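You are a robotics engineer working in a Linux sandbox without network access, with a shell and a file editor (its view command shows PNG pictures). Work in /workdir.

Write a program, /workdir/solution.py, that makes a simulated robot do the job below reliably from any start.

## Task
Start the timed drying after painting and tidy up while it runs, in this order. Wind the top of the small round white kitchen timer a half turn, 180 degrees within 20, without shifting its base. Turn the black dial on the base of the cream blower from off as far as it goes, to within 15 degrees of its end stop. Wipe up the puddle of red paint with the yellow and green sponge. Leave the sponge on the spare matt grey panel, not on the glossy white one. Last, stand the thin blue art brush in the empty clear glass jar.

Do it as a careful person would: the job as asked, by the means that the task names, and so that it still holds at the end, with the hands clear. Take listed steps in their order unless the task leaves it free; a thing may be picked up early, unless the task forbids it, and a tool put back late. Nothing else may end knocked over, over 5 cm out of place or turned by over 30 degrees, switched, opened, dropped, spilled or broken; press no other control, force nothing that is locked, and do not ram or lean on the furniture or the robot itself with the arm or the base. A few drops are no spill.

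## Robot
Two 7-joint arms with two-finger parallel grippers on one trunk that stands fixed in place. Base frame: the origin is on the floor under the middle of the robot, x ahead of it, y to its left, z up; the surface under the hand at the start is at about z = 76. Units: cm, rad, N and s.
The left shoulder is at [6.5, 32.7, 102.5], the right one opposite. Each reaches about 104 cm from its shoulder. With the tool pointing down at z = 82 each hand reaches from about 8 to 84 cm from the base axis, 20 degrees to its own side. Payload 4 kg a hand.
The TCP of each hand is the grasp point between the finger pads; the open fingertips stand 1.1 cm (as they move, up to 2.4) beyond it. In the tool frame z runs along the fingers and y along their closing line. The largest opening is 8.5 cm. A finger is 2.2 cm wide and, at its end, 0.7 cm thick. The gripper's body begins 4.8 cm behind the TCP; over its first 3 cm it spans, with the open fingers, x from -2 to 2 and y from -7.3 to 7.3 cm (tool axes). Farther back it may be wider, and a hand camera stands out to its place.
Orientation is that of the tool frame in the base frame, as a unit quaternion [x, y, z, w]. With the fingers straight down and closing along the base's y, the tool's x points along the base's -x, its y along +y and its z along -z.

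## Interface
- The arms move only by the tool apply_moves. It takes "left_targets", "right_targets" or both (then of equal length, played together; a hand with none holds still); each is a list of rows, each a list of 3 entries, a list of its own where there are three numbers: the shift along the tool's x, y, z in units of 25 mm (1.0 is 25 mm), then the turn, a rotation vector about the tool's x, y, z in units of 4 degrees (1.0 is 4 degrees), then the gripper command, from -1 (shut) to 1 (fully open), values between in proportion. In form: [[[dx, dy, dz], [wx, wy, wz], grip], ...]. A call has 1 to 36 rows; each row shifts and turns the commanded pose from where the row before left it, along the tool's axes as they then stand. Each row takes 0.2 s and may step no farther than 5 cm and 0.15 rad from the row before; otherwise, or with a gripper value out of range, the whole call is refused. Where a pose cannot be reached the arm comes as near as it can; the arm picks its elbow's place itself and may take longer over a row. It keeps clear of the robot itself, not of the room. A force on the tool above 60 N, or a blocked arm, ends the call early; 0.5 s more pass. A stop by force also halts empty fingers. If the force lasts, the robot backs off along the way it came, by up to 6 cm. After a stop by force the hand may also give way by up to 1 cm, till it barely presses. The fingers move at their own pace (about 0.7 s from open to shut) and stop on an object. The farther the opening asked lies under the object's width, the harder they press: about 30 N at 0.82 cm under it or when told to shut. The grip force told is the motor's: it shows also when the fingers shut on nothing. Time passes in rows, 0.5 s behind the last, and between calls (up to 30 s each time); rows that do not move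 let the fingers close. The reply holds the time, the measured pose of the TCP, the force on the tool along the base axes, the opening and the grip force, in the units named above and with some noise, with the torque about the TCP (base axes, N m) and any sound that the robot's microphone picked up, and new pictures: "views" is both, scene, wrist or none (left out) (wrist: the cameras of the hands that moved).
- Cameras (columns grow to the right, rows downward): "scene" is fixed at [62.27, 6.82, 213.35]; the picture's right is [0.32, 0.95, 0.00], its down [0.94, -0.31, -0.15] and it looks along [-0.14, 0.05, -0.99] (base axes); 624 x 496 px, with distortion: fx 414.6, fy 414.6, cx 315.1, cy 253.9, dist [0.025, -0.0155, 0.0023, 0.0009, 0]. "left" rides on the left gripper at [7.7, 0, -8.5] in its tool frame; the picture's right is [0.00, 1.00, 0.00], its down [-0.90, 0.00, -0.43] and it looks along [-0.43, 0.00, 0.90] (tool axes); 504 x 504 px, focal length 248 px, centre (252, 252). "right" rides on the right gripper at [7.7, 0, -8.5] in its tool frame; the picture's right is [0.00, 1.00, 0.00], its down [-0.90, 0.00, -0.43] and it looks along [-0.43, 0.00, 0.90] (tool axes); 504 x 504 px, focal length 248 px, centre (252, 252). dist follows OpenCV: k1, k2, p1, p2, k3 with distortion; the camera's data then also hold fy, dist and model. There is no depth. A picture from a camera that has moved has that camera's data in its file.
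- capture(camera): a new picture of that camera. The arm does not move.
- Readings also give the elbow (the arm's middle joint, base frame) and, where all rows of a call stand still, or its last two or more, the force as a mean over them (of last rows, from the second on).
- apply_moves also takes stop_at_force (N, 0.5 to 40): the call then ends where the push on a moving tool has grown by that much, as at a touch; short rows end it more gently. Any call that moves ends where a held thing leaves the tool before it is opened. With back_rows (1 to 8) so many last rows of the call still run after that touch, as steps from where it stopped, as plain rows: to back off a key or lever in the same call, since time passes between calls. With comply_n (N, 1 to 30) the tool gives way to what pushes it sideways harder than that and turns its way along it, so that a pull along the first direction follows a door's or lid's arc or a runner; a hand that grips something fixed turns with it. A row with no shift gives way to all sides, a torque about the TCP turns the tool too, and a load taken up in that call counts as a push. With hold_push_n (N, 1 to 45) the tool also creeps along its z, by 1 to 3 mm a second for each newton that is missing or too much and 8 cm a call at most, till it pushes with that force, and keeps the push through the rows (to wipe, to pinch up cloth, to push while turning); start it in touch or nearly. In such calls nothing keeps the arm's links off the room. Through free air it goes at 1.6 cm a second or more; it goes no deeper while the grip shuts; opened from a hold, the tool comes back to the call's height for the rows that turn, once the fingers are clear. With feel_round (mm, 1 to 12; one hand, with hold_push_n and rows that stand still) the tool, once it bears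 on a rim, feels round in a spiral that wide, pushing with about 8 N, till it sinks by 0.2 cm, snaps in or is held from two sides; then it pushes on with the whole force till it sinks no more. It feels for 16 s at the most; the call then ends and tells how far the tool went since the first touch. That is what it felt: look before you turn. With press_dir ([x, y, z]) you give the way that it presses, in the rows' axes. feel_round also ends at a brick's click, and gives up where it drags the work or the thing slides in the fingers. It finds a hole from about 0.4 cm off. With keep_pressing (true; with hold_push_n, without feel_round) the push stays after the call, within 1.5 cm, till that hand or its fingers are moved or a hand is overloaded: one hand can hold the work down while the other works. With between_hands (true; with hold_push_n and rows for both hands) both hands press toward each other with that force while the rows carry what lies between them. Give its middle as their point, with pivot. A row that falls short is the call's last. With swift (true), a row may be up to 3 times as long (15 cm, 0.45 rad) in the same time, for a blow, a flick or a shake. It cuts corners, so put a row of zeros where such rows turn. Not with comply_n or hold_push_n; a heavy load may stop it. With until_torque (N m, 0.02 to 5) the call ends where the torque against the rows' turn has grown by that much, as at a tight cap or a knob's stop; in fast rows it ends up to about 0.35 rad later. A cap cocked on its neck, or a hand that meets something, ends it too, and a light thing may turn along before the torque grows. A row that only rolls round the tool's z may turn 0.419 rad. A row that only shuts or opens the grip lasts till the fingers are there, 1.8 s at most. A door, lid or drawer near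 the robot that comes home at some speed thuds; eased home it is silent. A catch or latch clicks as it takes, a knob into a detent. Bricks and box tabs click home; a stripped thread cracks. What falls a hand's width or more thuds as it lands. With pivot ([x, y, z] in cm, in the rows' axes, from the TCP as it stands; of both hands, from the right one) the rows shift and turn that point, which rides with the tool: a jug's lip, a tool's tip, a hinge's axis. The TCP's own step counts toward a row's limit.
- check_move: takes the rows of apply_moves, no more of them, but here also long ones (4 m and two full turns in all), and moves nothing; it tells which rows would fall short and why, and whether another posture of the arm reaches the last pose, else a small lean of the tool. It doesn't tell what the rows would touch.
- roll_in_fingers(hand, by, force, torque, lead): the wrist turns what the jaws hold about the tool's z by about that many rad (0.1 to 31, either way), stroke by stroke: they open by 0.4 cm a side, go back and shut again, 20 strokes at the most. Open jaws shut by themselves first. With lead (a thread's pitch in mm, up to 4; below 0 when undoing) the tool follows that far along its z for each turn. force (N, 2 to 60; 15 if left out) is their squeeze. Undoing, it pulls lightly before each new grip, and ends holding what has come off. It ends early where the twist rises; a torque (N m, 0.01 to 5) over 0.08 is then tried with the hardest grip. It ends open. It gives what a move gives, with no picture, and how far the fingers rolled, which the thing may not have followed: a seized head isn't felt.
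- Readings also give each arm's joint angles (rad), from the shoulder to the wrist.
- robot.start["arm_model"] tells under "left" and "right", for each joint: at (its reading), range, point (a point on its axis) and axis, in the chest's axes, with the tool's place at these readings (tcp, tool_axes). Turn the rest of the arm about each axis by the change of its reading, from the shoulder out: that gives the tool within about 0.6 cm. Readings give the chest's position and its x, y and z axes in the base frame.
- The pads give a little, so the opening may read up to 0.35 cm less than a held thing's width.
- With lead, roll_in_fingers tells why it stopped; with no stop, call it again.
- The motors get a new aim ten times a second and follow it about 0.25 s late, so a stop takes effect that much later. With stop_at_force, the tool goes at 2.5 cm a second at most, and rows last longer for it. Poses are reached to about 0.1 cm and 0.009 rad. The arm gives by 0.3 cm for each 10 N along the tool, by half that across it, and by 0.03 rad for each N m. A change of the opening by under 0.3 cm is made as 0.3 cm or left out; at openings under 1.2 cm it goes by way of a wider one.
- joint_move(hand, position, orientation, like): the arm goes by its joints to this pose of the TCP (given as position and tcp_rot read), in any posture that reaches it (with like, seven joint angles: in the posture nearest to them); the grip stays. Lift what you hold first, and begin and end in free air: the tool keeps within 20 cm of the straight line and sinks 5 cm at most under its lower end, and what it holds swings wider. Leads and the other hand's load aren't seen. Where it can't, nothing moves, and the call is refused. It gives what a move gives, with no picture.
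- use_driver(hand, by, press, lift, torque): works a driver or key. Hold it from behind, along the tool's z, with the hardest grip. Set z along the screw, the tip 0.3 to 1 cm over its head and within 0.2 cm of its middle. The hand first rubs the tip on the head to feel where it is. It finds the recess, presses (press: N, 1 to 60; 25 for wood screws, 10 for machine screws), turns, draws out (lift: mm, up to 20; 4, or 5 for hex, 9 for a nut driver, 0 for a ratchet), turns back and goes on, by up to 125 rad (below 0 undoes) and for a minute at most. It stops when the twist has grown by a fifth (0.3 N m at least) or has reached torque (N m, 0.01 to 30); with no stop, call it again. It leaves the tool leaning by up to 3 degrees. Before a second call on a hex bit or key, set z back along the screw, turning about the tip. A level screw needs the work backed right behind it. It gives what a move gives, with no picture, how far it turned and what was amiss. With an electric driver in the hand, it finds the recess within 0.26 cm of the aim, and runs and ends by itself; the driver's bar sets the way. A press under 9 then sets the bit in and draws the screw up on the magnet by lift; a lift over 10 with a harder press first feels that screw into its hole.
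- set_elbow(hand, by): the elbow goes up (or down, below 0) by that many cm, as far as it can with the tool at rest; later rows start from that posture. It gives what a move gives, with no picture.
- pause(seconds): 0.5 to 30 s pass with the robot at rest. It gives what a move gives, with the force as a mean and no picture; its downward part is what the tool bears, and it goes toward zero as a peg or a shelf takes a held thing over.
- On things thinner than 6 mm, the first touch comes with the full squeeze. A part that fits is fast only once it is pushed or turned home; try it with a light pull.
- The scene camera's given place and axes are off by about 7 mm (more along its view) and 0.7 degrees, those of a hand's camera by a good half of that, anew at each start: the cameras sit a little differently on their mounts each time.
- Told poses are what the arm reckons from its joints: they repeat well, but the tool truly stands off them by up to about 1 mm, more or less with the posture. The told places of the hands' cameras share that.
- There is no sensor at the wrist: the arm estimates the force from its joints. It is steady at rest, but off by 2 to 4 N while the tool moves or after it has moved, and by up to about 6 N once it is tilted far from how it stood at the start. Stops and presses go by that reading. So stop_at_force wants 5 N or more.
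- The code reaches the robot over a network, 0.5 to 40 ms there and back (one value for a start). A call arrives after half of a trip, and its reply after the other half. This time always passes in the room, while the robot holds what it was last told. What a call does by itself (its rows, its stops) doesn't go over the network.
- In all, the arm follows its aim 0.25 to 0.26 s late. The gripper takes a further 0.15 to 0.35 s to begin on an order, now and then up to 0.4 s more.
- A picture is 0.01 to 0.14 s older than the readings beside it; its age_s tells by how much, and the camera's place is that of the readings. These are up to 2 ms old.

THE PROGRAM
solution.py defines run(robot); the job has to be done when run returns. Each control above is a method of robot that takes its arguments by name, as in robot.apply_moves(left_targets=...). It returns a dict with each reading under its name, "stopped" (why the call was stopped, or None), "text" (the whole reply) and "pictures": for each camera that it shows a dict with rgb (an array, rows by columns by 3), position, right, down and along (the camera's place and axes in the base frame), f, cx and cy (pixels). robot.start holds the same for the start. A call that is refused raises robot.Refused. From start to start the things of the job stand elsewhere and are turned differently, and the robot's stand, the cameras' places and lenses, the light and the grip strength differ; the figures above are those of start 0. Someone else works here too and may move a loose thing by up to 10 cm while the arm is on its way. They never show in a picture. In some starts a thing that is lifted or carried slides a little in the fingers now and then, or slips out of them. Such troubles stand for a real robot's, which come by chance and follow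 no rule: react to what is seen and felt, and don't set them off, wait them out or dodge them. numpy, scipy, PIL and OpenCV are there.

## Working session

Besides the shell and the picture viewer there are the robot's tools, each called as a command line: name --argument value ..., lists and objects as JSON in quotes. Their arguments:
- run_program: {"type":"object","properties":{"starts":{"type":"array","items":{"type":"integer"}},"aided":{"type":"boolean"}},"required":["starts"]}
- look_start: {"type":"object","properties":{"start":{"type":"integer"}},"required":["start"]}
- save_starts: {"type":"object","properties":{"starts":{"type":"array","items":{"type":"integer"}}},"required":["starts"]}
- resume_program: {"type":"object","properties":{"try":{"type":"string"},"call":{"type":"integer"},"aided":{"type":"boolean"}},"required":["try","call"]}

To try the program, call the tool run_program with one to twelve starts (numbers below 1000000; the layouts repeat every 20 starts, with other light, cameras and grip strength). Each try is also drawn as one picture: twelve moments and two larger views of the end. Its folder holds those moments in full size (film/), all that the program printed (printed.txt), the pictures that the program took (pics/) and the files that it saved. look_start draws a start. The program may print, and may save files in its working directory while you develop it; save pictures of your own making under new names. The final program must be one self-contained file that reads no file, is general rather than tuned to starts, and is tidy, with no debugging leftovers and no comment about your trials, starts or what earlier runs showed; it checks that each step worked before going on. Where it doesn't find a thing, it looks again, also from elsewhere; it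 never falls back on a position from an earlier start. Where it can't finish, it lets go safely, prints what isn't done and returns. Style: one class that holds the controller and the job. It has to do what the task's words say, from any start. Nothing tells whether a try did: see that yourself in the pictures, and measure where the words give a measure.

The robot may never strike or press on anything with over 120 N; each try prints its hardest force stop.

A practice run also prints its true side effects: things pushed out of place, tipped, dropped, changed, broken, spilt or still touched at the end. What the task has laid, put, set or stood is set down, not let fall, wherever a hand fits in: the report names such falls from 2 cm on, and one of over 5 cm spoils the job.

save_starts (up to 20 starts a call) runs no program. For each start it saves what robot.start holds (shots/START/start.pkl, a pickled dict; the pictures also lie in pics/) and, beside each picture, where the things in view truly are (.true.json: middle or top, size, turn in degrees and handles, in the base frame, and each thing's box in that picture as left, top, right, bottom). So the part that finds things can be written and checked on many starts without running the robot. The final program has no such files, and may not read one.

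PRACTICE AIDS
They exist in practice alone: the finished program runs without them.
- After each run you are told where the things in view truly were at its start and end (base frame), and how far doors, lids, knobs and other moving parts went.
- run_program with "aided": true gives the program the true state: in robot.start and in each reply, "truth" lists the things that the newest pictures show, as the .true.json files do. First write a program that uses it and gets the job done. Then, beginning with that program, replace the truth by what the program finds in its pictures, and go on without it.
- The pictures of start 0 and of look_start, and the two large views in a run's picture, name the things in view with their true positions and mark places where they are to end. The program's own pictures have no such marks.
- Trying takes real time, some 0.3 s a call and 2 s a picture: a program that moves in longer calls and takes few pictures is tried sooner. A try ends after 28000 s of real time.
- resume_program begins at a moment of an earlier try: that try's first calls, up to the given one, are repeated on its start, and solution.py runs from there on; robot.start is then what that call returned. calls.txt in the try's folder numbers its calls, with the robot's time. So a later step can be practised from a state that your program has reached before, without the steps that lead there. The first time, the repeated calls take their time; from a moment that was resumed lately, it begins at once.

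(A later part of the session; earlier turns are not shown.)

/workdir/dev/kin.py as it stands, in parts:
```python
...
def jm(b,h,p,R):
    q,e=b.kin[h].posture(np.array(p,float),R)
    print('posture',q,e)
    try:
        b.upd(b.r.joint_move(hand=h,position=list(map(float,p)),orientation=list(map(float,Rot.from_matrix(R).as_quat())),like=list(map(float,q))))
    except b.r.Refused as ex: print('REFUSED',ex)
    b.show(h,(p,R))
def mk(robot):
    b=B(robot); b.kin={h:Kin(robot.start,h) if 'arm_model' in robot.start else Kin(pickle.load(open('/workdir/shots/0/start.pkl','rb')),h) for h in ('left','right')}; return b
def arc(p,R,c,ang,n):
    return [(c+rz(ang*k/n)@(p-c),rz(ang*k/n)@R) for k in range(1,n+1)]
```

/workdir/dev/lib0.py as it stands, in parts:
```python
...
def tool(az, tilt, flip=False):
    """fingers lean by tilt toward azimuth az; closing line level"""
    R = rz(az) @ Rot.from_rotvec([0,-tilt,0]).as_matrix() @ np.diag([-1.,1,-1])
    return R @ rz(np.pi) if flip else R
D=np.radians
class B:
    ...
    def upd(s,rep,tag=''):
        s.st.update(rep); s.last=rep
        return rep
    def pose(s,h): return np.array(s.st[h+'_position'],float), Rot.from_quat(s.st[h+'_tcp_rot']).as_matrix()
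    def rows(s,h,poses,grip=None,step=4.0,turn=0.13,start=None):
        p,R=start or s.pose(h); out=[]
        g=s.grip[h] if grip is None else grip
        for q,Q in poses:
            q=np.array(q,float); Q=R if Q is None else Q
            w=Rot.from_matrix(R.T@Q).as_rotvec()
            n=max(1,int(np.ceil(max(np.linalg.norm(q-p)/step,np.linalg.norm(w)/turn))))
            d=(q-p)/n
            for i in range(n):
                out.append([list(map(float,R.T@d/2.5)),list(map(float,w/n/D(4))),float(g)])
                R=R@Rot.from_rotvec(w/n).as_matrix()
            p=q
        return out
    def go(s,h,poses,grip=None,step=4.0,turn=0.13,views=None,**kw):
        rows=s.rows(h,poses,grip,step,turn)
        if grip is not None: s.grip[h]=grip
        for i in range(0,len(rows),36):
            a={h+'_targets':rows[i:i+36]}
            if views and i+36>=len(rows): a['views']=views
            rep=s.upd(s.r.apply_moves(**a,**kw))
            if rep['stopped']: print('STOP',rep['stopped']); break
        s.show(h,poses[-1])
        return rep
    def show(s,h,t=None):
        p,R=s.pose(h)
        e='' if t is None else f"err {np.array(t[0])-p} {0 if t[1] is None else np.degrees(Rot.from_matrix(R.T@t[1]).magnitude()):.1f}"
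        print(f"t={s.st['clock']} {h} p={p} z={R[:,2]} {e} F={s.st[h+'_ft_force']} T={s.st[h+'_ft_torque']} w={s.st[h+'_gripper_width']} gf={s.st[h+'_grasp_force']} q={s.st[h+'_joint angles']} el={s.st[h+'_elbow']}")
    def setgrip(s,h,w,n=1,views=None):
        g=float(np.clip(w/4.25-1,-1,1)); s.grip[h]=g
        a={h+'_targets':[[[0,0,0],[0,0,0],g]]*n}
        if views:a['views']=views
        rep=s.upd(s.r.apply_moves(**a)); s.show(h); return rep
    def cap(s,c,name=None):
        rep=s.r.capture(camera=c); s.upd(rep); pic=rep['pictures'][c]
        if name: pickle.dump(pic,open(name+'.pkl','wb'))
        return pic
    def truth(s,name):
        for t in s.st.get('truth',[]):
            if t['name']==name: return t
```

View /workdir/tmp/v.png

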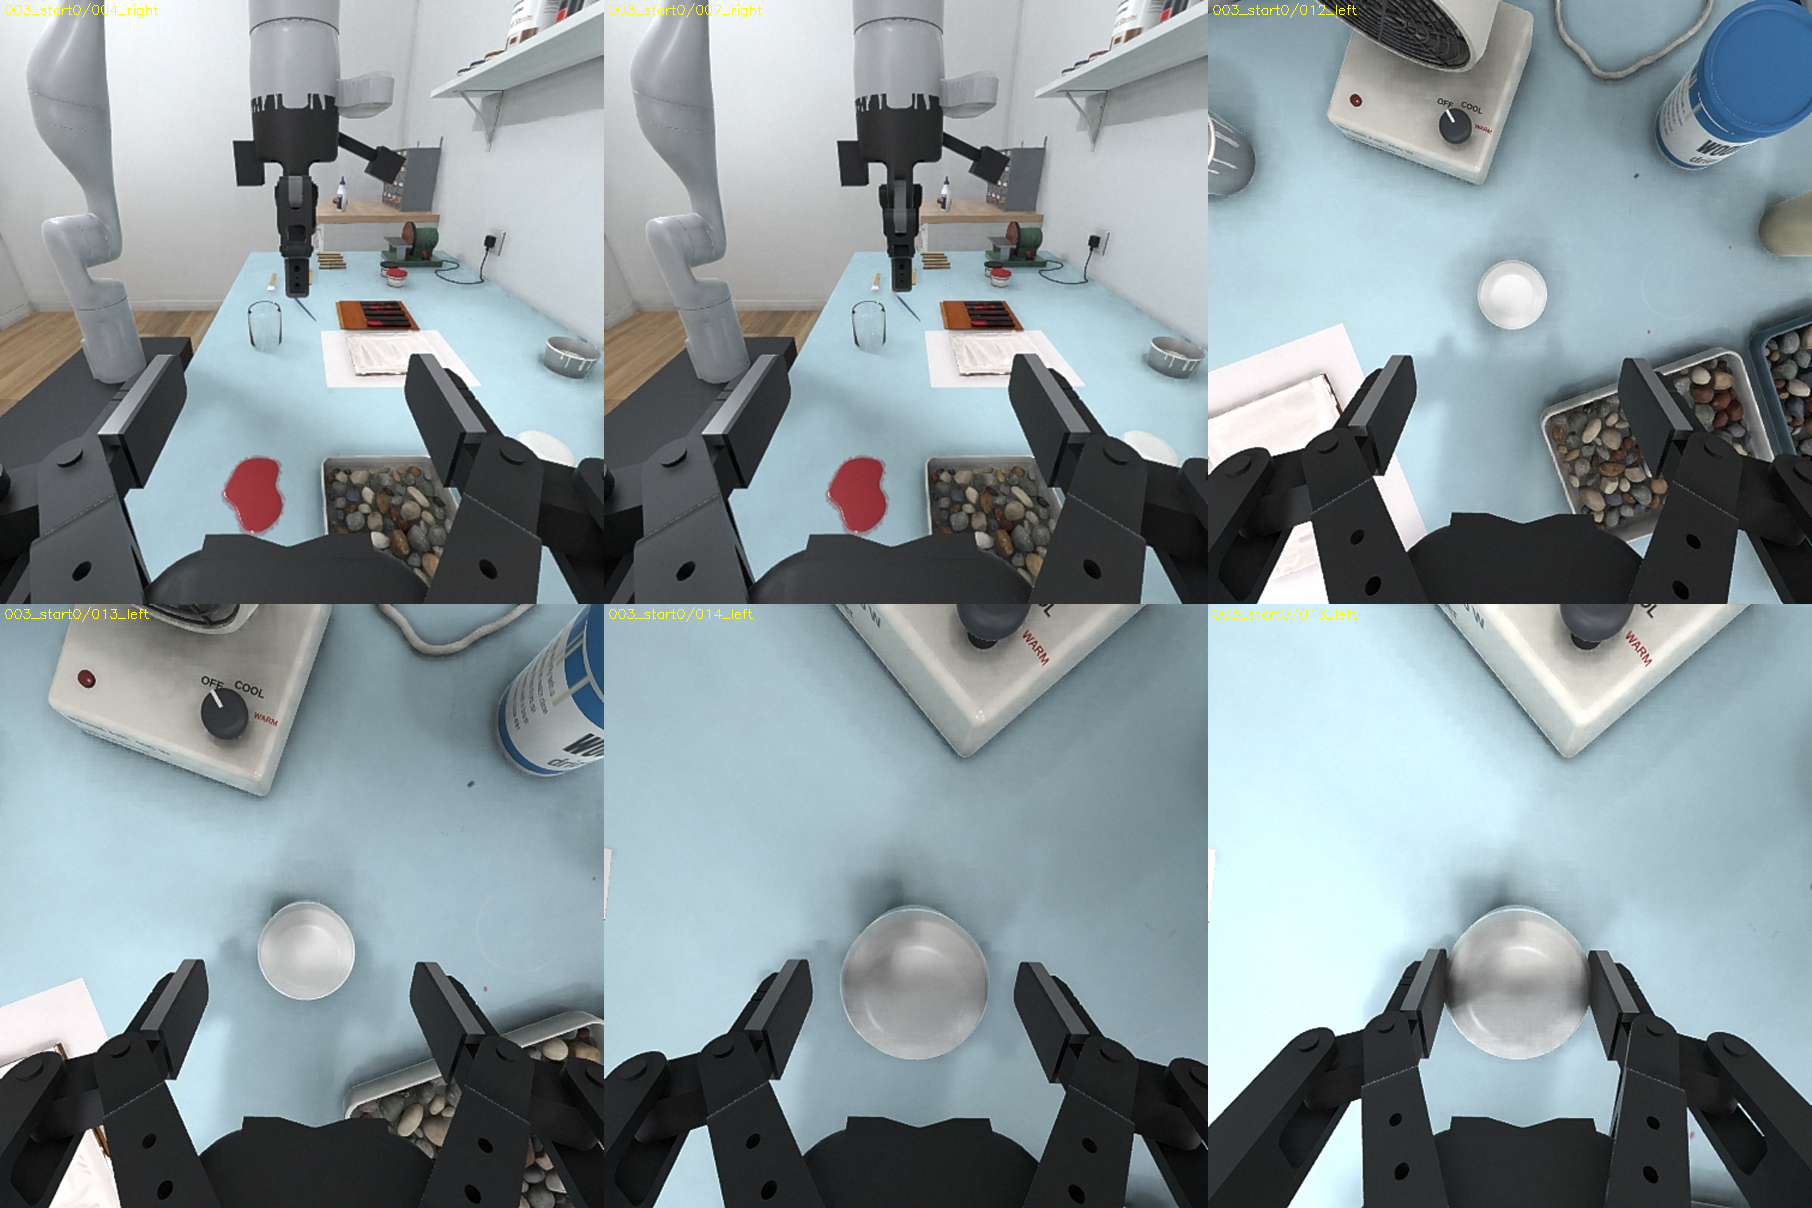

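```bash
cd /workdir && python3 - <<'E'
s=open('dev/lib0.py').read()
s=s.replace("s.n=0\n","s.n=0; s.cmd={}\n")
s=s.replace("p,R=start or s.pose(h); out=[]","p,R=s.cmd.get(h) or s.pose(h); out=[]")
s=s.replace("            p=q\n        return out","            p=q\n        s.cmd[h]=(p,R)\n        return out")
s=s.replace("if rep['stopped']: print('STOP',rep['stopped']); break","s.extra(rep)\n            if rep['stopped']: print('STOP',rep['stopped']); s.cmd.pop(h); break")
s=s.replace("        s.show(h,poses[-1])\n","        if any(k in kw for k in('hold_push_n','comply_n')): s.cmd.pop(h,None)\n        s.show(h,poses[-1])\n")
s=s.replace("    def show(","""    def extra(s,rep):
        for l in rep['text'].split('\\n'):
            if not l.startswith(('left_','right_','chest','clock','left joints','right joints')): print('   TEXT',l)
    def tr(s,*names):
        print('   TRUE',[(n,t.get('centre'),t.get('now',t.get('yaw')),t.get('tilt')) for n in names for t in [s.truth(n)] if t])
    def show(""")
s=s.replace(""" q={s.st[h+'_joint angles']} el={s.st[h+'_elbow']}")""",""" q={np.round(s.st[h+'_joint angles'],2)}")""")
s=s.replace("rep=s.upd(s.r.apply_moves(**a)); s.show(h)","rep=s.upd(s.r.apply_moves(**a)); s.extra(rep); s.show(h)")
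open('dev/lib0.py','w').write(s)
s=open('dev/kin.py').read()
s=s.replace("    b.show(h,(p,R))","    b.cmd.pop(h,None); b.extra(b.last); b.show(h,(p,R))").replace("    print('posture',q,e)\n","    if e>1e-3: print('posture',q,e)\n")
open('dev/kin.py','w').write(s)
E
cat > dev/e1.py <<'E'
def run(robot):
    b=mk(robot)
    T=np.array(b.truth('dial')['centre']); K=np.array(b.truth('blower dial')['centre'])
    h='left' if T[1]>0 else 'right'; sh=b.kin[h].pt[1]
    az=np.arctan2(T[1]-sh[1],T[0]-sh[0]); u=np.array([np.cos(az),np.sin(az),0])
    tilt=D(22) if np.hypot(*(T-sh)[:2])>65 else 0
    R=tool(az,tilt,True)
    jm(b,h,T+(0,0,14),R); b.cap(h)
    g=T+(0,0,1.4)
    for k in range(3):
        R0=tool(az+D(31),tilt,True)
        b.go(h,[(g+(0,0,(k==0)*3),R0),(g,R0)])
        b.setgrip(h,0,1,views='wrist'); b.tr('dial','kitchen timer')
        pr=g-np.array([0,0,1.0])-u*(0.0,0.3,0.6)[k]
        b.go(h,[(pr,R0)],step=0.3)
        rep=b.go(h,arc(pr,R0,pr,D(-62),10),views='wrist'); b.tr('dial','kitchen timer')
        b.go(h,[(g,None)],step=0.5)
        b.setgrip(h,7.8,1,views='wrist'); b.tr('dial','kitchen timer')
    b.go(h,[(T+(0,0,12),R)],views='wrist'); b.tr('dial','kitchen timer')
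    if h=='right':
        jm(b,h,(40,-30,110),tool(0,0,True)); h='left'; sh=b.kin[h].pt[1]
    az=np.arctan2(K[1]-sh[1],K[0]-sh[0]); u=np.array([np.cos(az),np.sin(az),0])
    tilt=D(50) if K[0]<94 else D(58)
    R=tool(az,tilt,True); g=K+(0,0,1.2)
    jm(b,h,g-8*u+(0,0,10),R); b.cap(h)
    b.setgrip(h,5)
    b.go(h,[(g-3*u+(0,0,4),R)],views='wrist')
    for k in range(3):
        R0=tool(az+D(20),tilt,True)
        b.go(h,[(g+(0,0,(k==0)*2),R0),(g,R0)],views='wrist')
        b.setgrip(h,0,1,views='wrist'); b.tr('blower dial','blower')
        for j in range(4 if k==2 else 1):
            p,Q=b.cmd[h]
            rep=b.go(h,arc(p,Q,p,D(-10 if k==2 else -40),4 if k==2 else 10),views='wrist'); b.tr('blower dial','blower')
        b.setgrip(h,5,1,views='wrist'); b.tr('blower dial','blower')
    b.go(h,[(g-3*u+(0,0,4),R)],views='wrist'); print([t['name'] for t in b.st['truth']])
E
cat dev/lib0.py dev/kin.py dev/e1.py > solution.py
```

```text
(no output)
```

run_program --starts '[0,10]' --aided true

```text
start 0: the program ran to its end; ended at 70 s after 41 calls; force stops 0; side effects: sponge was laid on the spill, not wiped over it; picture: runs/004_start0/film.png
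truly, at the start (base frame, cm): dial middle [76.6, 6.3, 80.8], turned to 0.0 degrees (shut 0.0, open 355.0); blower dial middle [91.8, 5.9, 81.3], turned to -0.0 degrees (shut 0.0, open 100.0); sponge middle [39.1, -13.5, 77.6]; bare panel top [28.1, -42.6, 76.8], turned -88.0 degrees; art brush middle [45.0, 61.0, 76.5], turned 112.0 degrees; rinsing jar middle [36.9, 40.2, 80.7], turned -108.0 degrees; large long pebble middle [49.2, -8.1, 76.8], turned 97.0 degrees; large long pebble middle [49.5, -10.8, 76.8], turned -49.0 degrees; speckled round pebble middle [49.7, -4.6, 76.8], turned -159.0 degrees; round pebble middle [49.5, -2.4, 77.0], turned 125.0 degrees; large angular pebble middle [50.8, -6.7, 77.0], turned 99.0 degrees; round pebble middle [50.6, -9.9, 76.7], turned -37.0 degrees; speckled round pebble middle [50.0, -0.5, 76.7], turned 147.0 degrees; round pebble middle [51.8, -4.7, 76.8], turned -108.0 degrees; large veined round pebble middle [52.3, -8.6, 76.9], turned 54.0 degrees; long pebble middle [51.3, -3.3, 76.7], turned -131.0 degrees
truly, at the end (base frame, cm): dial middle [76.6, 6.2, 80.8], turned to 177.3 degrees (shut 0.0, open 355.0); blower dial middle [91.7, 5.9, 81.3], turned to 100.0 degrees (shut 0.0, open 100.0); sponge middle [39.1, -13.5, 77.6]; bare panel top [28.1, -42.6, 76.8], turned -88.0 degrees; art brush middle [45.0, 61.0, 76.5], turned 112.0 degrees; rinsing jar middle [36.9, 40.2, 80.7], turned -108.0 degrees; blower fan middle [99.9, 5.1, 88.5], turned to 157817.6 degrees (shut 0.0, open 360.0); warm-air blower middle [98.6, 6.2, 85.9], turned -130.0 degrees; kitchen timer middle [76.6, 6.2, 77.7], turned -6.0 degrees; lid middle [86.0, -17.0, 84.6], turned -90.0 degrees; glue tub middle [86.0, -17.0, 80.4],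 turned -90.0 degrees; warm-air blower cord middle [103.5, -13.5, 77.1]; glue dish middle [100.0, 30.0, 78.5], turned -90.0 degrees; speckled round pebble middle [62.3, 6.2, 76.8], turned 62.0 degrees; speckled round pebble middle [62.4, -0.1, 76.8], turned 71.0 degrees; veined chipped pebble middle [61.3, 4.4, 76.8], turned -166.0 degrees
truly, parts that move: dial turns from 0 (shut) to 355 (open) degrees: 0 at the start, 0 to 181.6 on the way, 177.3 at the end; blower dial turns from 0 (shut) to 100 (open) degrees: -0 at the start, -0 to 100 on the way, 100 at the end; blower fan turns from 0 (shut) to 360 (open) degrees: -0 at the start, -0 to 157818 on the way, 157818 at the end
8 82.55] z=[ 0.61 -0.46 -0.65] err [ 0.03  0.02 -0.05] 0.6 F=[-2.2, 0.3, -0.5] T=[-0.03, -0.32, 0.11] w=2.76 gf=29.7 q=[ 0.02  1.3  -0.56  0.76  0.12  0.37  0.59]
   TRUE [('blower dial', [91.8, 5.8, 81.3], 79.8, None)]
t=58.9 left p=[91.77  5.89 82.51] z=[ 0.61 -0.46 -0.64]  F=[-1.5, 1.6, -1.3] T=[-0.36, -0.15, -0.05] w=5.08 gf=0.2 q=[ 0.02  1.31 -0.57  0.76  0.12  0.37  0.6 ]
   TRUE [('blower dial', [91.8, 5.8, 81.3], 79.9, None)]
t=60.8 left p=[91.84  5.91 82.49] z=[ 0.76  0.03 -0.64] err [-0.04 -0.01  0.01] 0.2 F=[1.3, 3.1, -1.5] T=[-0.23, 0.04, -0.32] w=5.08 gf=0.0 q=[ 0.61  1.28  0.61  0.79 -0.18  0.38 -0.56]
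t=62.5 left p=[91.82  5.88 82.56] z=[ 0.77  0.03 -0.64]  F=[1.3, 3.5, -1.8] T=[-0.4, 0.01, -0.45] w=2.76 gf=29.7 q=[ 0.62  1.28  0.61  0.79 -0.18  0.38 -0.56]
   TRUE [('blower dial', [91.8, 5.8, 81.3], 79.6, None)]
t=63.8 left p=[91.82  5.87 82.55] z=[ 0.76 -0.1  -0.64] err [-0.02  0.03 -0.05] 0.3 F=[0.7, 0.3, -2.7] T=[-0.07, -0.16, 0.05] w=2.76 gf=29.6 q=[ 0.49  1.21  0.35  0.88 -0.13  0.22 -0.27]
   TRUE [('blower dial', [91.8, 5.8, 81.3], 89.8, None)]
   TEXT heard: click
t=65.1 left p=[91.82  5.88 82.55] z=[ 0.74 -0.23 -0.64] err [-0.02  0.02 -0.05] 0.5 F=[0.8, -0.4, -2.3] T=[-0.04, -0.1, 0.0] w=2.76 gf=29.5 q=[ 0.32  1.19  0.03  0.91 -0.03  0.17  0.01]
   TRUE [('blower dial', [91.8, 5.8, 81.3], 99.5, None)]
t=66.4 left p=[91.82  5.95 82.54] z=[ 0.69 -0.34 -0.64] err [-0.02 -0.05 -0.04] 1.0 F=[1.0, -0.8, -2.6] T=[-0.34, -0.19, 0.4] w=2.72 gf=29.7 q=[ 0.15  1.22 -0.28  0.87  0.06  0.21  0.28]
   TRUE [('blower dial', [91.7, 5.9, 81.3], 100.0, None)]
t=67.8 left p=[91.85  5.93 82.53] z=[ 0.62 -0.46 -0.64] err [-0.05 -0.03 -0.03] 0.9 F=[-2.1, 1.6, -3.3] T=[-0.23, -0.33, 0.26] w=2.76 gf=29.8 q=[ 0.02  1.3  -0.57  0.77  0.13  0.36  0.57]
   TRUE [('blower dial', [91.7, 5.9, 81.3], 100.0, None)]
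t=69.1 left p=[91.85  5.93 82.54] z=[ 0.61 -0.47 -0.64]  F=[-2.0, 1.4, -2.7] T=[-0.33, -0.37, 0.18] w=4.97 gf=0.2 q=[ 0.01  1.31 -0.58  0.76  0.13  0.37  0.59]
   TRUE [('blower dial', [91.7, 5.9, 81.3], 100.0, None)]
t=70.2 left p=[88.92  7.   86.51] z=[ 0.73 -0.23 -0.64] err [ 0.02 -0.2  -0.01] 0.3 F=[1.8, 1.5, -3.2] T=[-0.24, -0.01, -0.2] w=4.97 gf=0.0 q=[ 0.3   1.06  0.    1.08 -0.03  0.13  0.02]
['dial', 'blower dial', 'sponge', 'bare panel', 'art brush', 'rinsing jar', 'blower fan', 'warm-air blower', 'kitchen timer', 'lid', 'glue tub', 'warm-air blower cord', 'glue dish', 'speckled round pebble', 'speckled round pebble', 'veined chipped pebble']

start 10: the program ran to its end; ended at 73 s after 41 calls; force stops 0; side effects: sponge was laid on the spill, not wiped over it; picture: runs/004_start10/film.png
truly, at the start (base frame, cm): dial middle [57.0, 10.3, 80.8], turned to 0.0 degrees (shut 0.0, open 355.0); blower dial middle [96.8, 0.9, 81.3], turned to -0.0 degrees (shut 0.0, open 100.0); sponge middle [45.5, -23.9, 77.6]; bare panel top [33.9, -46.1, 76.8], turned 98.0 degrees; art brush middle [35.3, 19.5, 76.5], turned -147.0 degrees; rinsing jar middle [42.1, 38.4, 80.7], turned -149.0 degrees; large long pebble middle [54.2, -13.1, 76.8], turned 97.0 degrees; large long pebble middle [54.5, -15.8, 76.8], turned -49.0 degrees; speckled round pebble middle [54.7, -9.6, 76.8], turned -159.0 degrees; kitchen timer middle [57.0, 10.3, 77.7], turned 159.0 degrees; round pebble middle [54.5, -7.4, 77.0], turned 125.0 degrees; large angular pebble middle [55.8, -11.7, 77.0], turned 99.0 degrees; round pebble middle [55.6, -14.9, 76.7], turned -37.0 degrees; round pebble middle [56.8, -9.7, 76.8], turned -108.0 degrees; large veined round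 pebble middle [57.3, -13.6, 76.9], turned 54.0 degrees; large speckled angular pebble middle [55.1, -23.4, 77.0], turned 53.0 degrees
truly, at the end (base frame, cm): dial middle [56.9, 10.5, 80.8], turned to 175.7 degrees (shut 0.0, open 355.0); blower dial middle [96.8, 0.9, 81.3], turned to 100.0 degrees (shut 0.0, open 100.0); sponge middle [45.5, -23.9, 77.6]; bare panel top [33.9, -46.1, 76.8], turned 98.0 degrees; art brush middle [35.3, 19.5, 76.5], turned -147.0 degrees; rinsing jar middle [42.1, 38.4, 80.7], turned -149.0 degrees; blower fan middle [104.9, 0.1, 88.5], turned to 167333.5 degrees (shut 0.0, open 360.0); warm-air blower middle [103.6, 1.2, 85.9], turned -130.0 degrees; lid middle [91.0, -22.0, 84.6], turned -90.0 degrees; glue tub middle [91.0, -22.0, 80.4], turned -90.0 degrees; warm-air blower cord middle [108.5, -18.5, 77.1]; glue dish middle [105.0, 25.0, 78.5], turned -90.0 degrees; speckled round pebble middle [67.3, 1.2, 76.8], turned 62.0 degrees; speckled round pebble middle [67.4, -5.1, 76.8], turned 71.0 degrees; veined chipped pebble middle [66.3, -0.6, 76.8], turned -166.0 degrees; veined angular pebble middle [66.6, -3.6, 76.9], turned 167.0 degrees
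truly, parts that move: dial turns from 0 (shut) to 355 (open) degrees: 0 at the start, 0 to 179.7 on the way, 175.7 at the end; blower dial turns from 0 (shut) to 100 (open) degrees: -0 at the start, -0 to 100 on the way, 100 at the end; blower fan turns from 0 (shut) to 360 (open) degrees: -0 at the start, -0 to 167334 on the way, 167334 at the end
85 82.49] z=[ 0.66 -0.53 -0.54] err [0.06 0.05 0.01] 0.8 F=[-1.9, -1.2, -1.1] T=[0.33, -0.33, 0.07] w=2.72 gf=28.9 q=[ 0.14  1.49 -0.5   0.36 -0.21  0.46  0.88]
   TRUE [('blower dial', [96.8, 0.8, 81.3], 79.0, None)]
t=61.1 left p=[96.75  0.86 82.5 ] z=[ 0.65 -0.54 -0.53]  F=[-0.4, -0.9, -2.1] T=[0.02, -0.18, -0.03] w=5.08 gf=0.1 q=[ 0.14  1.49 -0.51  0.36 -0.21  0.47  0.88]
   TRUE [('blower dial', [96.8, 0.8, 81.3], 79.0, None)]
t=63.5 left p=[96.79  0.9  82.44] z=[ 0.85  0.   -0.53] err [0.01 0.   0.06] 0.2 F=[-0.6, -1.1, -0.8] T=[0.08, 0.0, 0.08] w=5.08 gf=0.0 q=[ 0.62  1.52  1.04  0.4  -0.54  0.48 -0.61]
t=65.2 left p=[96.78  0.83 82.51] z=[ 0.85  0.   -0.53]  F=[-1.1, -2.4, -1.4] T=[0.04, -0.07, 0.08] w=2.76 gf=28.8 q=[ 0.62  1.52  1.04  0.4  -0.54  0.48 -0.61]
   TRUE [('blower dial', [96.8, 0.9, 81.3], 78.3, None)]
t=66.5 left p=[96.78  0.84 82.51] z=[ 0.84 -0.14 -0.53] err [ 0.02  0.06 -0.01] 0.4 F=[0.4, -2.0, -0.7] T=[0.38, -0.1, 0.0] w=2.76 gf=28.8 q=[ 0.56  1.42  0.67  0.58 -0.59  0.26 -0.12]
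   TRUE [('blower dial', [96.8, 0.9, 81.3], 87.9, None)]
t=67.9 left p=[96.79  0.85 82.52] z=[ 0.8  -0.28 -0.53] err [ 0.01  0.05 -0.02] 0.5 F=[-0.1, -2.4, -1.0] T=[0.39, -0.08, 0.16] w=2.76 gf=29.2 q=[ 0.39  1.36  0.19  0.62 -0.52  0.18  0.36]
   TRUE [('blower dial', [96.8, 0.9, 81.3], 97.9, None)]
   TEXT heard: click
t=69.2 left p=[96.78  0.89 82.51] z=[ 0.74 -0.41 -0.53] err [ 0.02  0.01 -0.01] 0.8 F=[-2.1, -3.6, -1.6] T=[0.43, -0.33, 0.55] w=2.72 gf=28.9 q=[ 0.24  1.39 -0.17  0.56 -0.46  0.24  0.71]
   TRUE [('blower dial', [96.8, 0.9, 81.3], 100.0, None)]
t=70.6 left p=[96.8   0.9  82.51] z=[ 0.66 -0.53 -0.53] err [ 0.    0.   -0.01] 0.7 F=[2.2, -1.5, -1.3] T=[0.04, -0.24, 0.36] w=2.76 gf=28.7 q=[ 0.16  1.48 -0.35  0.37 -0.44  0.47  0.96]
   TRUE [('blower dial', [96.8, 0.9, 81.3], 100.0, None)]
t=71.9 left p=[96.79  0.88 82.46] z=[ 0.65 -0.54 -0.53]  F=[-1.0, -1.0, -0.7] T=[0.26, -0.09, 0.11] w=5.04 gf=0.0 q=[ 0.16  1.48 -0.35  0.36 -0.44  0.48  0.96]
   TRUE [('blower dial', [96.8, 0.9, 81.3], 100.0, None)]
t=73.4 left p=[93.95  1.89 86.49] z=[ 0.8  -0.28 -0.53] err [0.03 0.02 0.01] 0.2 F=[-1.5, -0.4, -0.8] T=[0.0, -0.18, 0.2] w=5.04 gf=0.2 q=[ 0.37  1.2   0.09  0.86 -0.57  0.09  0.5 ]
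['dial', 'blower dial', 'sponge', 'bare panel', 'art brush', 'rinsing jar', 'blower fan', 'warm-air blower', 'lid', 'glue tub', 'warm-air blower cord', 'glue dish', 'speckled round pebble', 'speckled round pebble', 'veined chipped pebble', 'veined angular pebble']
```

```bash
cd /workdir && for s in 0 10; do sed -e 's/ z=\[[^]]*\]//; s/ q=.*//; s/ gf=[0-9.]*//' runs/004_start$s/printed.txt | head -33 | cut -c1-150; grep TEXT runs/004_start$s/printed.txt | sort | uniq -c; done; ls runs/004_start10/pics/*.png | xargs -n1 basename | tr '\n' ' '
```

```text
t=7.5 left p=[76.63  6.31 94.78] err [-0.03 -0.01  0.02] 0.3 F=[1.3, -0.2, -3.2] T=[-0.07, 0.05, 0.14] w=8.52
t=9.4 left p=[76.6   6.25 82.27] err [ 0.    0.05 -0.07] 0.2 F=[1.0, 2.0, -0.7] T=[-0.32, 0.31, -0.14] w=8.52
t=11.3 left p=[76.59  6.27 82.23]  F=[2.0, 1.7, -0.9] T=[-0.26, 0.33, -0.22] w=6.16
   TRUE [('dial', [76.6, 6.2, 80.8], 0.0, None), ('kitchen timer', [76.6, 6.2, 77.7], -2.0, 0)]
t=12.6 left p=[76.67  6.24 82.22] err [-0.07  0.06 -1.02] 0.4 F=[-2.6, 3.9, 10.4] T=[-0.12, 0.51, -0.2] w=6.16
t=15.1 left p=[76.82  6.23 82.22] err [-0.22  0.07 -1.02] 0.9 F=[-2.9, 1.0, 5.8] T=[-0.27, -0.01, 0.1] w=6.16
   TRUE [('dial', [76.9, 6.1, 80.8], 62.3, None), ('kitchen timer', [76.9, 6.1, 77.7], -2.0, 0)]
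t=16.0 left p=[76.67  6.34 82.23] err [-0.07 -0.04 -0.03] 0.0 F=[-0.6, -0.1, -2.4] T=[-0.23, -0.15, 0.2] w=6.16
t=17.2 left p=[76.64  6.25 82.22]  F=[-0.3, 0.0, -1.1] T=[-0.13, -0.05, 0.16] w=7.8
   TRUE [('dial', [76.7, 6.2, 80.8], 60.4, None), ('kitchen timer', [76.7, 6.2, 77.7], -4.0, 0)]
t=19.7 left p=[76.64  6.26 82.24] err [-0.04  0.04 -0.04] 0.3 F=[0.0, 0.3, -1.4] T=[-0.15, 0.18, -0.16] w=7.8
t=21.5 left p=[76.63  6.24 82.27]  F=[0.4, 0.3, -0.8] T=[-0.11, 0.16, -0.11] w=6.2
   TRUE [('dial', [76.7, 6.2, 80.8], 60.1, None), ('kitchen timer', [76.7, 6.2, 77.7], -4.0, 0)]
t=22.9 left p=[76.61  6.24 82.27] err [-0.29  0.17 -1.07] 0.7 F=[0.0, 0.6, 10.9] T=[0.09, 0.37, -0.21] w=6.2
t=25.5 left p=[76.65  6.32 82.28] err [-0.33  0.09 -1.08] 1.1 F=[-2.0, 1.7, 7.8] T=[-0.53, -0.06, 0.02] w=6.2
   TRUE [('dial', [76.7, 6.2, 80.8], 121.6, None), ('kitchen timer', [76.7, 6.2, 77.7], -4.0, 0)]
t=26.6 left p=[76.67  6.29 82.3 ] err [-0.07  0.01 -0.1 ] 0.0 F=[-2.0, 0.8, -0.1] T=[-0.37, -0.22, -0.01] w=6.2
t=27.9 left p=[76.67  6.29 82.19]  F=[-1.7, -0.2, -1.8] T=[-0.12, -0.29, 0.23] w=7.8
   TRUE [('dial', [76.7, 6.2, 80.8], 121.4, None), ('kitchen timer', [76.7, 6.2, 77.7], -4.0, 0)]
t=30.4 left p=[76.58  6.26 82.19] err [0.02 0.04 0.01] 0.3 F=[0.1, 3.1, -2.3] T=[-0.47, 0.08, -0.14] w=7.8
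t=32.1 left p=[76.6   6.25 82.26]  F=[-1.1, 2.3, -2.2] T=[-0.31, -0.11, -0.03] w=6.12
   TRUE [('dial', [76.7, 6.2, 80.8], 120.8, None), ('kitchen timer', [76.7, 6.2, 77.7], -4.0, 0)]
t=33.4 left p=[76.43  6.32 82.27] err [-0.39  0.19 -1.07] 1.0 F=[2.4, 0.7, 8.1] T=[-0.32, 0.01, 0.02] w=6.12
t=35.9 left p=[76.39  6.37 82.26] err [-0.35  0.14 -1.06] 1.2 F=[1.4, 0.2, 7.0] T=[-0.61, 0.02, 0.11] w=6.12
   TRUE [('dial', [76.5, 6.2, 80.8], 181.6, None), ('kitchen timer', [76.5, 6.2, 77.7], -5.0, 0)]
t=37.1 left p=[76.56  6.35 82.28] err [ 0.04 -0.05 -0.08] 0.0 F=[-3.3, 0.8, -0.5] T=[-0.15, -0.22, 0.27] w=6.12
t=38.2 left p=[76.6   6.29 82.16]  F=[-1.3, -0.3, -1.8] T=[-0.13, -0.15, 0.1] w=7.84
   TRUE [('dial', [76.6, 6.2, 80.8], 180.5, None), ('kitchen timer', [76.6, 6.2, 77.7], -6.0, 0)]
t=39.7 left p=[76.54  6.34 92.85] err [ 0.06 -0.04 -0.05] 0.4 F=[0.6, -0.8, -2.2] T=[0.11, 0.04, 0.12] w=7.84
   TRUE [('dial', [76.6, 6.2, 80.8], 180.4, None), ('kitchen timer', [76.6, 6.2, 77.7], -6.0, 0)]
t=42.9 left p=[84.19  8.29 92.53] err [-0.02  0.01 -0.03] 0.2 F=[-0.3, 2.4, -1.2] T=[-0.26, -0.04, -0.25] w=7.84
t=44.3 left p=[84.2   8.3  92.49]  F=[-0.8, 2.5, -1.2] T=[-0.31, -0.03, -0.28] w=5.04
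t=45.3 left p=[88.87  6.79 86.57] err [ 0.07  0.01 -0.07] 0.3 F=[-1.1, 2.9, -2.7] T=[-0.37, -0.34, -0.25] w=5.04
      2    TEXT heard: click
t=8.4 left p=[56.99 10.28 94.8 ] err [0.01 0.02 0.  ] 0.4 F=[0.3, 0.9, -1.2] T=[-0.22, 0.08, -0.06] w=8.52
t=10.2 left p=[57.03 10.35 82.23] err [-0.03 -0.05 -0.03] 0.6 F=[-0.7, 0.0, -0.3] T=[-0.07, -0.05, 0.1] w=8.52
t=11.8 left p=[57.04 10.4  82.23]  F=[-0.5, -0.1, -0.6] T=[-0.05, -0.07, 0.12] w=6.12
   TRUE [('dial', [57.0, 10.4, 80.8], 0.0, None), ('kitchen timer', [57.0, 10.4, 77.7], 160.0, 0)]
t=13.2 left p=[57.05 10.39 82.23] err [-0.05 -0.09 -1.03] 0.5 F=[-5.6, 2.4, 16.0] T=[0.06, 0.15, 0.1] w=6.12
t=15.7 left p=[57.2  10.27 82.24] err [-0.2   0.03 -1.04] 0.7 F=[-3.6, 1.3, 14.8] T=[-0.12, -0.16, 0.14] w=6.12
   TRUE [('dial', [57.2, 10.3, 80.8], 59.0, None), ('kitchen timer', [57.2, 10.3, 77.7], 157.0, 0)]
t=16.6 left p=[57.03 10.38 82.24] err [-0.03 -0.08 -0.04] 0.0 F=[-0.1, -0.5, -0.3] T=[-0.02, -0.31, 0.16] w=6.12
t=17.8 left p=[57.04 10.38 82.23]  F=[-0.3, -0.4, -1.1] T=[0.01, -0.26, 0.22] w=7.84
   TRUE [('dial', [57.0, 10.4, 80.8], 58.9, None), ('kitchen timer', [57.0, 10.4, 77.7], 156.0, 0)]
t=20.3 left p=[57.04 10.36 82.14] err [-0.04 -0.06  0.06] 0.4 F=[-0.8, -0.2, -0.1] T=[0.08, 0.01, 0.0] w=7.84
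t=22.2 left p=[57.02 10.35 82.19]  F=[-0.3, -0.9, 0.0] T=[0.18, 0.05, 0.01] w=6.2
   TRUE [('dial', [57.0, 10.4, 80.8], 58.4, None), ('kitchen timer', [57.0, 10.4, 77.7], 156.0, 0)]
t=23.5 left p=[57.01 10.35 82.19] err [-0.28  0.07 -0.99] 0.7 F=[-1.4, -1.6, 14.8] T=[0.35, 0.17, 0.02] w=6.2
t=26.1 left p=[57.01 10.36 82.19] err [-0.28  0.06 -0.99] 0.8 F=[-1.0, 0.4, 14.3] T=[-0.07, 0.04, 0.1] w=6.2
   TRUE [('dial', [57.0, 10.4, 80.8], 120.3, None), ('kitchen timer', [57.0, 10.4, 77.7], 156.0, 0)]
t=27.2 left p=[57.04 10.34 82.21] err [-0.04 -0.04 -0.01] 0.0 F=[0.0, 0.7, 0.1] T=[-0.1, -0.06, 0.1] w=6.2
t=28.6 left p=[57.04 10.34 82.2 ]  F=[-0.3, 0.6, 0.1] T=[-0.1, -0.01, 0.1] w=7.8
   TRUE [('dial', [57.0, 10.4, 80.8], 120.0, None), ('kitchen timer', [57.0, 10.4, 77.7], 156.0, 0)]
t=31.1 left p=[57.12 10.39 82.22] err [-0.12 -0.09 -0.02] 0.5 F=[-0.5, 0.0, -1.0] T=[-0.05, -0.13, -0.03] w=7.8
t=32.7 left p=[57.08 10.4  82.21]  F=[-0.3, 0.2, -0.5] T=[0.0, 0.01, -0.04] w=6.16
   TRUE [('dial', [57.0, 10.4, 80.8], 119.7, None), ('kitchen timer', [57.0, 10.4, 77.7], 156.0, 0)]
t=34.1 left p=[57.01 10.42 82.24] err [-0.56  0.13 -1.04] 1.2 F=[4.1, -2.0, 12.4] T=[0.08, 0.02, -0.09] w=6.16
t=36.6 left p=[56.9  10.33 82.22] err [-0.45  0.22 -1.02] 0.8 F=[1.7, -3.0, 12.0] T=[-0.19, -0.07, 0.0] w=6.16
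   TRUE [('dial', [56.9, 10.4, 80.8], 179.7, None), ('kitchen timer', [56.9, 10.4, 77.7], 154.0, 0)]
t=37.8 left p=[57.   10.39 82.25] err [ 0.   -0.09 -0.05] 0.0 F=[-2.4, -0.4, 1.8] T=[-0.09, -0.15, -0.04] w=6.16
t=38.9 left p=[57.01 10.41 82.18]  F=[0.4, -0.3, -1.0] T=[-0.1, 0.0, -0.02] w=7.88
   TRUE [('dial', [56.9, 10.5, 80.8], 179.1, None), ('kitchen timer', [56.9, 10.5, 77.7], 154.0, 0)]
t=40.5 left p=[56.98 10.28 92.77] err [0.02 0.02 0.03] 0.7 F=[-0.9, 0.1, -0.8] T=[-0.11, -0.12, 0.01] w=7.88
   TRUE [('dial', [56.9, 10.5, 80.8], 179.0, None), ('kitchen timer', [56.9, 10.5, 77.7], 154.0, 0)]
t=44.6 left p=[89.29  3.62 92.49] err [-0.02 -0.02  0.01] 0.1 F=[-1.5, -1.2, -0.7] T=[0.14, -0.18, 0.09] w=7.88
t=45.8 left p=[89.29  3.64 92.48]  F=[-1.6, -1.2, -0.8] T=[0.13, -0.18, 0.07] w=4.96
t=46.8 left p=[93.89  1.87 86.61] err [ 0.09  0.04 -0.11] 0.1 F=[-0.5, -1.0, 0.3] T=[0.12, 0.01, -0.05] w=4.96
      2    TEXT heard: click
000_left.png 000_right.png 000_scene.png 003_left.png 005_left.png 007_left.png 010_left.png 012_left.png 015_left.png 018_left.png 020_left.png 023_left.png 026_left.png 027_left.png 030_left.png 032_left.png 033_left.png 034_left.png 036_left.png 037_left.png 038_left.png 040_left.png 041_left.png 042_left.png 044_left.png 045_left.png 046_left.png 048_left.png 049_left.png 050_left.png 051_left.png 053_left.png 
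```

```bash
cd /workdir && cat >> dev/lib0.py <<'E'
import builtins
_log=open('log.txt','a')
def print(*a):
    builtins.print(*a,file=_log,flush=True)
def ray(pic,u,v):
    d=np.array(pic['along'])+np.array(pic['right'])*(u-pic['cx'])/pic['f']+np.array(pic['down'])*(v-pic['cy'])/pic['f']
    return d
def onz(pic,u,v,z):
    d=ray(pic,u,v); o=np.array(pic['position']); return o+d*(z-o[2])/d[2]
E
cat > dev/e1.py <<'E'
def run(robot):
    b=mk(robot); h='right'
    t=b.truth('sponge'); S=np.array(t['centre']); P=np.array(b.truth('bare panel')['top'])
    c=np.array(t['corners'])[:,:2]; e=max((c[1]-c[0],c[2]-c[1]),key=np.linalg.norm); yaw=(np.arctan2(e[1],e[0])+np.pi/2)%np.pi-np.pi/2
    jm(b,'left',(35,45,112),tool(0,0,True))
    look=(35,0,100)
    jm(b,h,look,tool(0,0,True)); pic=b.cap(h,'p0')
    im=pic['rgb'].astype(float); m=(im[...,0]>1.8*im[...,1])&(im[...,0]>1.6*im[...,2])&(im[...,0]>70)
    n,l,st,ce=cv2.connectedComponentsWithStats(m.astype('u1')); k=1+np.argmax(st[1:,4])
    pts=np.array([onz(pic,u,v,76) for v,u in np.argwhere(l==k)]); U=pts.mean(0); print('puddle',U,pts.min(0),pts.max(0))
    R=tool(yaw,0,True)
    b.go(h,[(S+(0,0,10),R)],views='wrist')
    b.go(h,[(S+(0,0,1.0),R)],views='wrist')
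    for w in (5.5,5,4.5,4): b.setgrip(h,w,1,views='wrist')
    b.go(h,[(S+(0,0,7),R)],views='wrist'); b.tr('sponge')
    R=tool(0,0,True)
    a=U+(0,-7,2.6)
    b.go(h,[(a+(0,0,5),R)],views='wrist')
    b.go(h,[(a+(0,0,0.5),R)])
    for k in range(5):
        b.go(h,[(a+(0,0,0.2-0.3*k),R)]); b.tr('sponge')
    a=a+(0,0,-0.4)
    b.go(h,[(a,R)])
    for k in range(3):
        b.go(h,[(a+(0,14*((k+1)%2),0),R)],step=1.5,views='wrist'); b.tr('sponge')
        p=b.cmd[h][0]
        b.go(h,[(p+(0,0,8),R),(U+(-8,-12,22),R)],views='both'); b.tr('sponge')
        b.go(h,[(p+(0,0,8),R),(p,R)])
    b.go(h,[(p+(0,0,8),R),(P+(0,0,9),R)],views='wrist')
    b.go(h,[(P+(0,0,4),R)])
    b.go(h,[(P+(0,0,1.5),R)],step=0.3,stop_at_force=5,views='wrist'); b.tr('sponge')
    b.setgrip(h,8,1); b.go(h,[(P+(0,0,20),R)],views='both'); b.tr('sponge')
    print(b.st['truth'][:6])
E
cat dev/lib0.py dev/kin.py dev/e1.py > solution.py
```

```text
(no output)
```

run_program --starts '[0]' --aided true

```text
start 0: the program ran to its end; ended at 64 s after 32 calls; force stops 0; side effects: none; picture: runs/005_start0/film.png
truly, at the start (base frame, cm): dial middle [76.6, 6.3, 80.8], turned to 0.0 degrees (shut 0.0, open 355.0); blower dial middle [91.8, 5.9, 81.3], turned to -0.0 degrees (shut 0.0, open 100.0); sponge middle [39.1, -13.5, 77.6]; bare panel top [28.1, -42.6, 76.8], turned -88.0 degrees; art brush middle [45.0, 61.0, 76.5], turned 112.0 degrees; rinsing jar middle [36.9, 40.2, 80.7], turned -108.0 degrees; large long pebble middle [49.2, -8.1, 76.8], turned 97.0 degrees; large long pebble middle [49.5, -10.8, 76.8], turned -49.0 degrees; speckled round pebble middle [49.7, -4.6, 76.8], turned -159.0 degrees; round pebble middle [49.5, -2.4, 77.0], turned 125.0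 degrees; large angular pebble middle [50.8, -6.7, 77.0], turned 99.0 degrees; round pebble middle [50.6, -9.9, 76.7], turned -37.0 degrees; speckled round pebble middle [50.0, -0.5, 76.7], turned 147.0 degrees; round pebble middle [51.8, -4.7, 76.8], turned -108.0 degrees; large veined round pebble middle [52.3, -8.6, 76.9], turned 54.0 degrees; long pebble middle [51.3, -3.3, 76.7], turned -131.0 degrees
truly, at the end (base frame, cm): dial middle [76.6, 6.3, 80.8], turned to 0.0 degrees (shut 0.0, open 355.0); blower dial middle [91.8, 5.9, 81.3], turned to -0.0 degrees (shut 0.0, open 100.0); sponge middle [28.1, -42.5, 78.4]; bare panel top [28.1, -42.6, 76.8], turned -88.0 degrees; art brush middle [45.0, 61.0, 76.5], turned 112.0 degrees; rinsing jar middle [36.9, 40.2, 80.7], turned -108.0 degrees; bare panel middle [28.1, -42.6, 76.4], turned -86.0 degrees; round pebble middle [49.4, -34.8, 76.7], turned 66.0 degrees; veined angular pebble middle [50.9, -34.0, 76.9], turned 114.0 degrees; angular pebble middle [50.8, -31.8, 76.9], turned -129.0 degrees; veined angular pebble middle [52.0, -29.9, 77.0], turned 94.0 degrees; sorting dish middle [55.0, -43.5, 77.4], turned -90.0 degrees; veined round pebble middle [54.1, -34.6, 77.0], turned -78.0 degrees; large veined angular pebble middle [51.5, -27.7, 76.9], turned 44.0 degrees; large veined angular pebble middle [50.2, -24.4, 77.1], turned 115.0 degrees; chipped pebble middle [53.9, -29.2, 76.8], turned 145.0 degrees
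truly, parts that move: dial turns from 0 (shut) to 355 (open) degrees: 0 at the start, 0 to 0 on the way, 0 at the end; blower dial turns from 0 (shut) to 100 (open) degrees: -0 at the start, -0 to -0 on the way, -0 at the end
```

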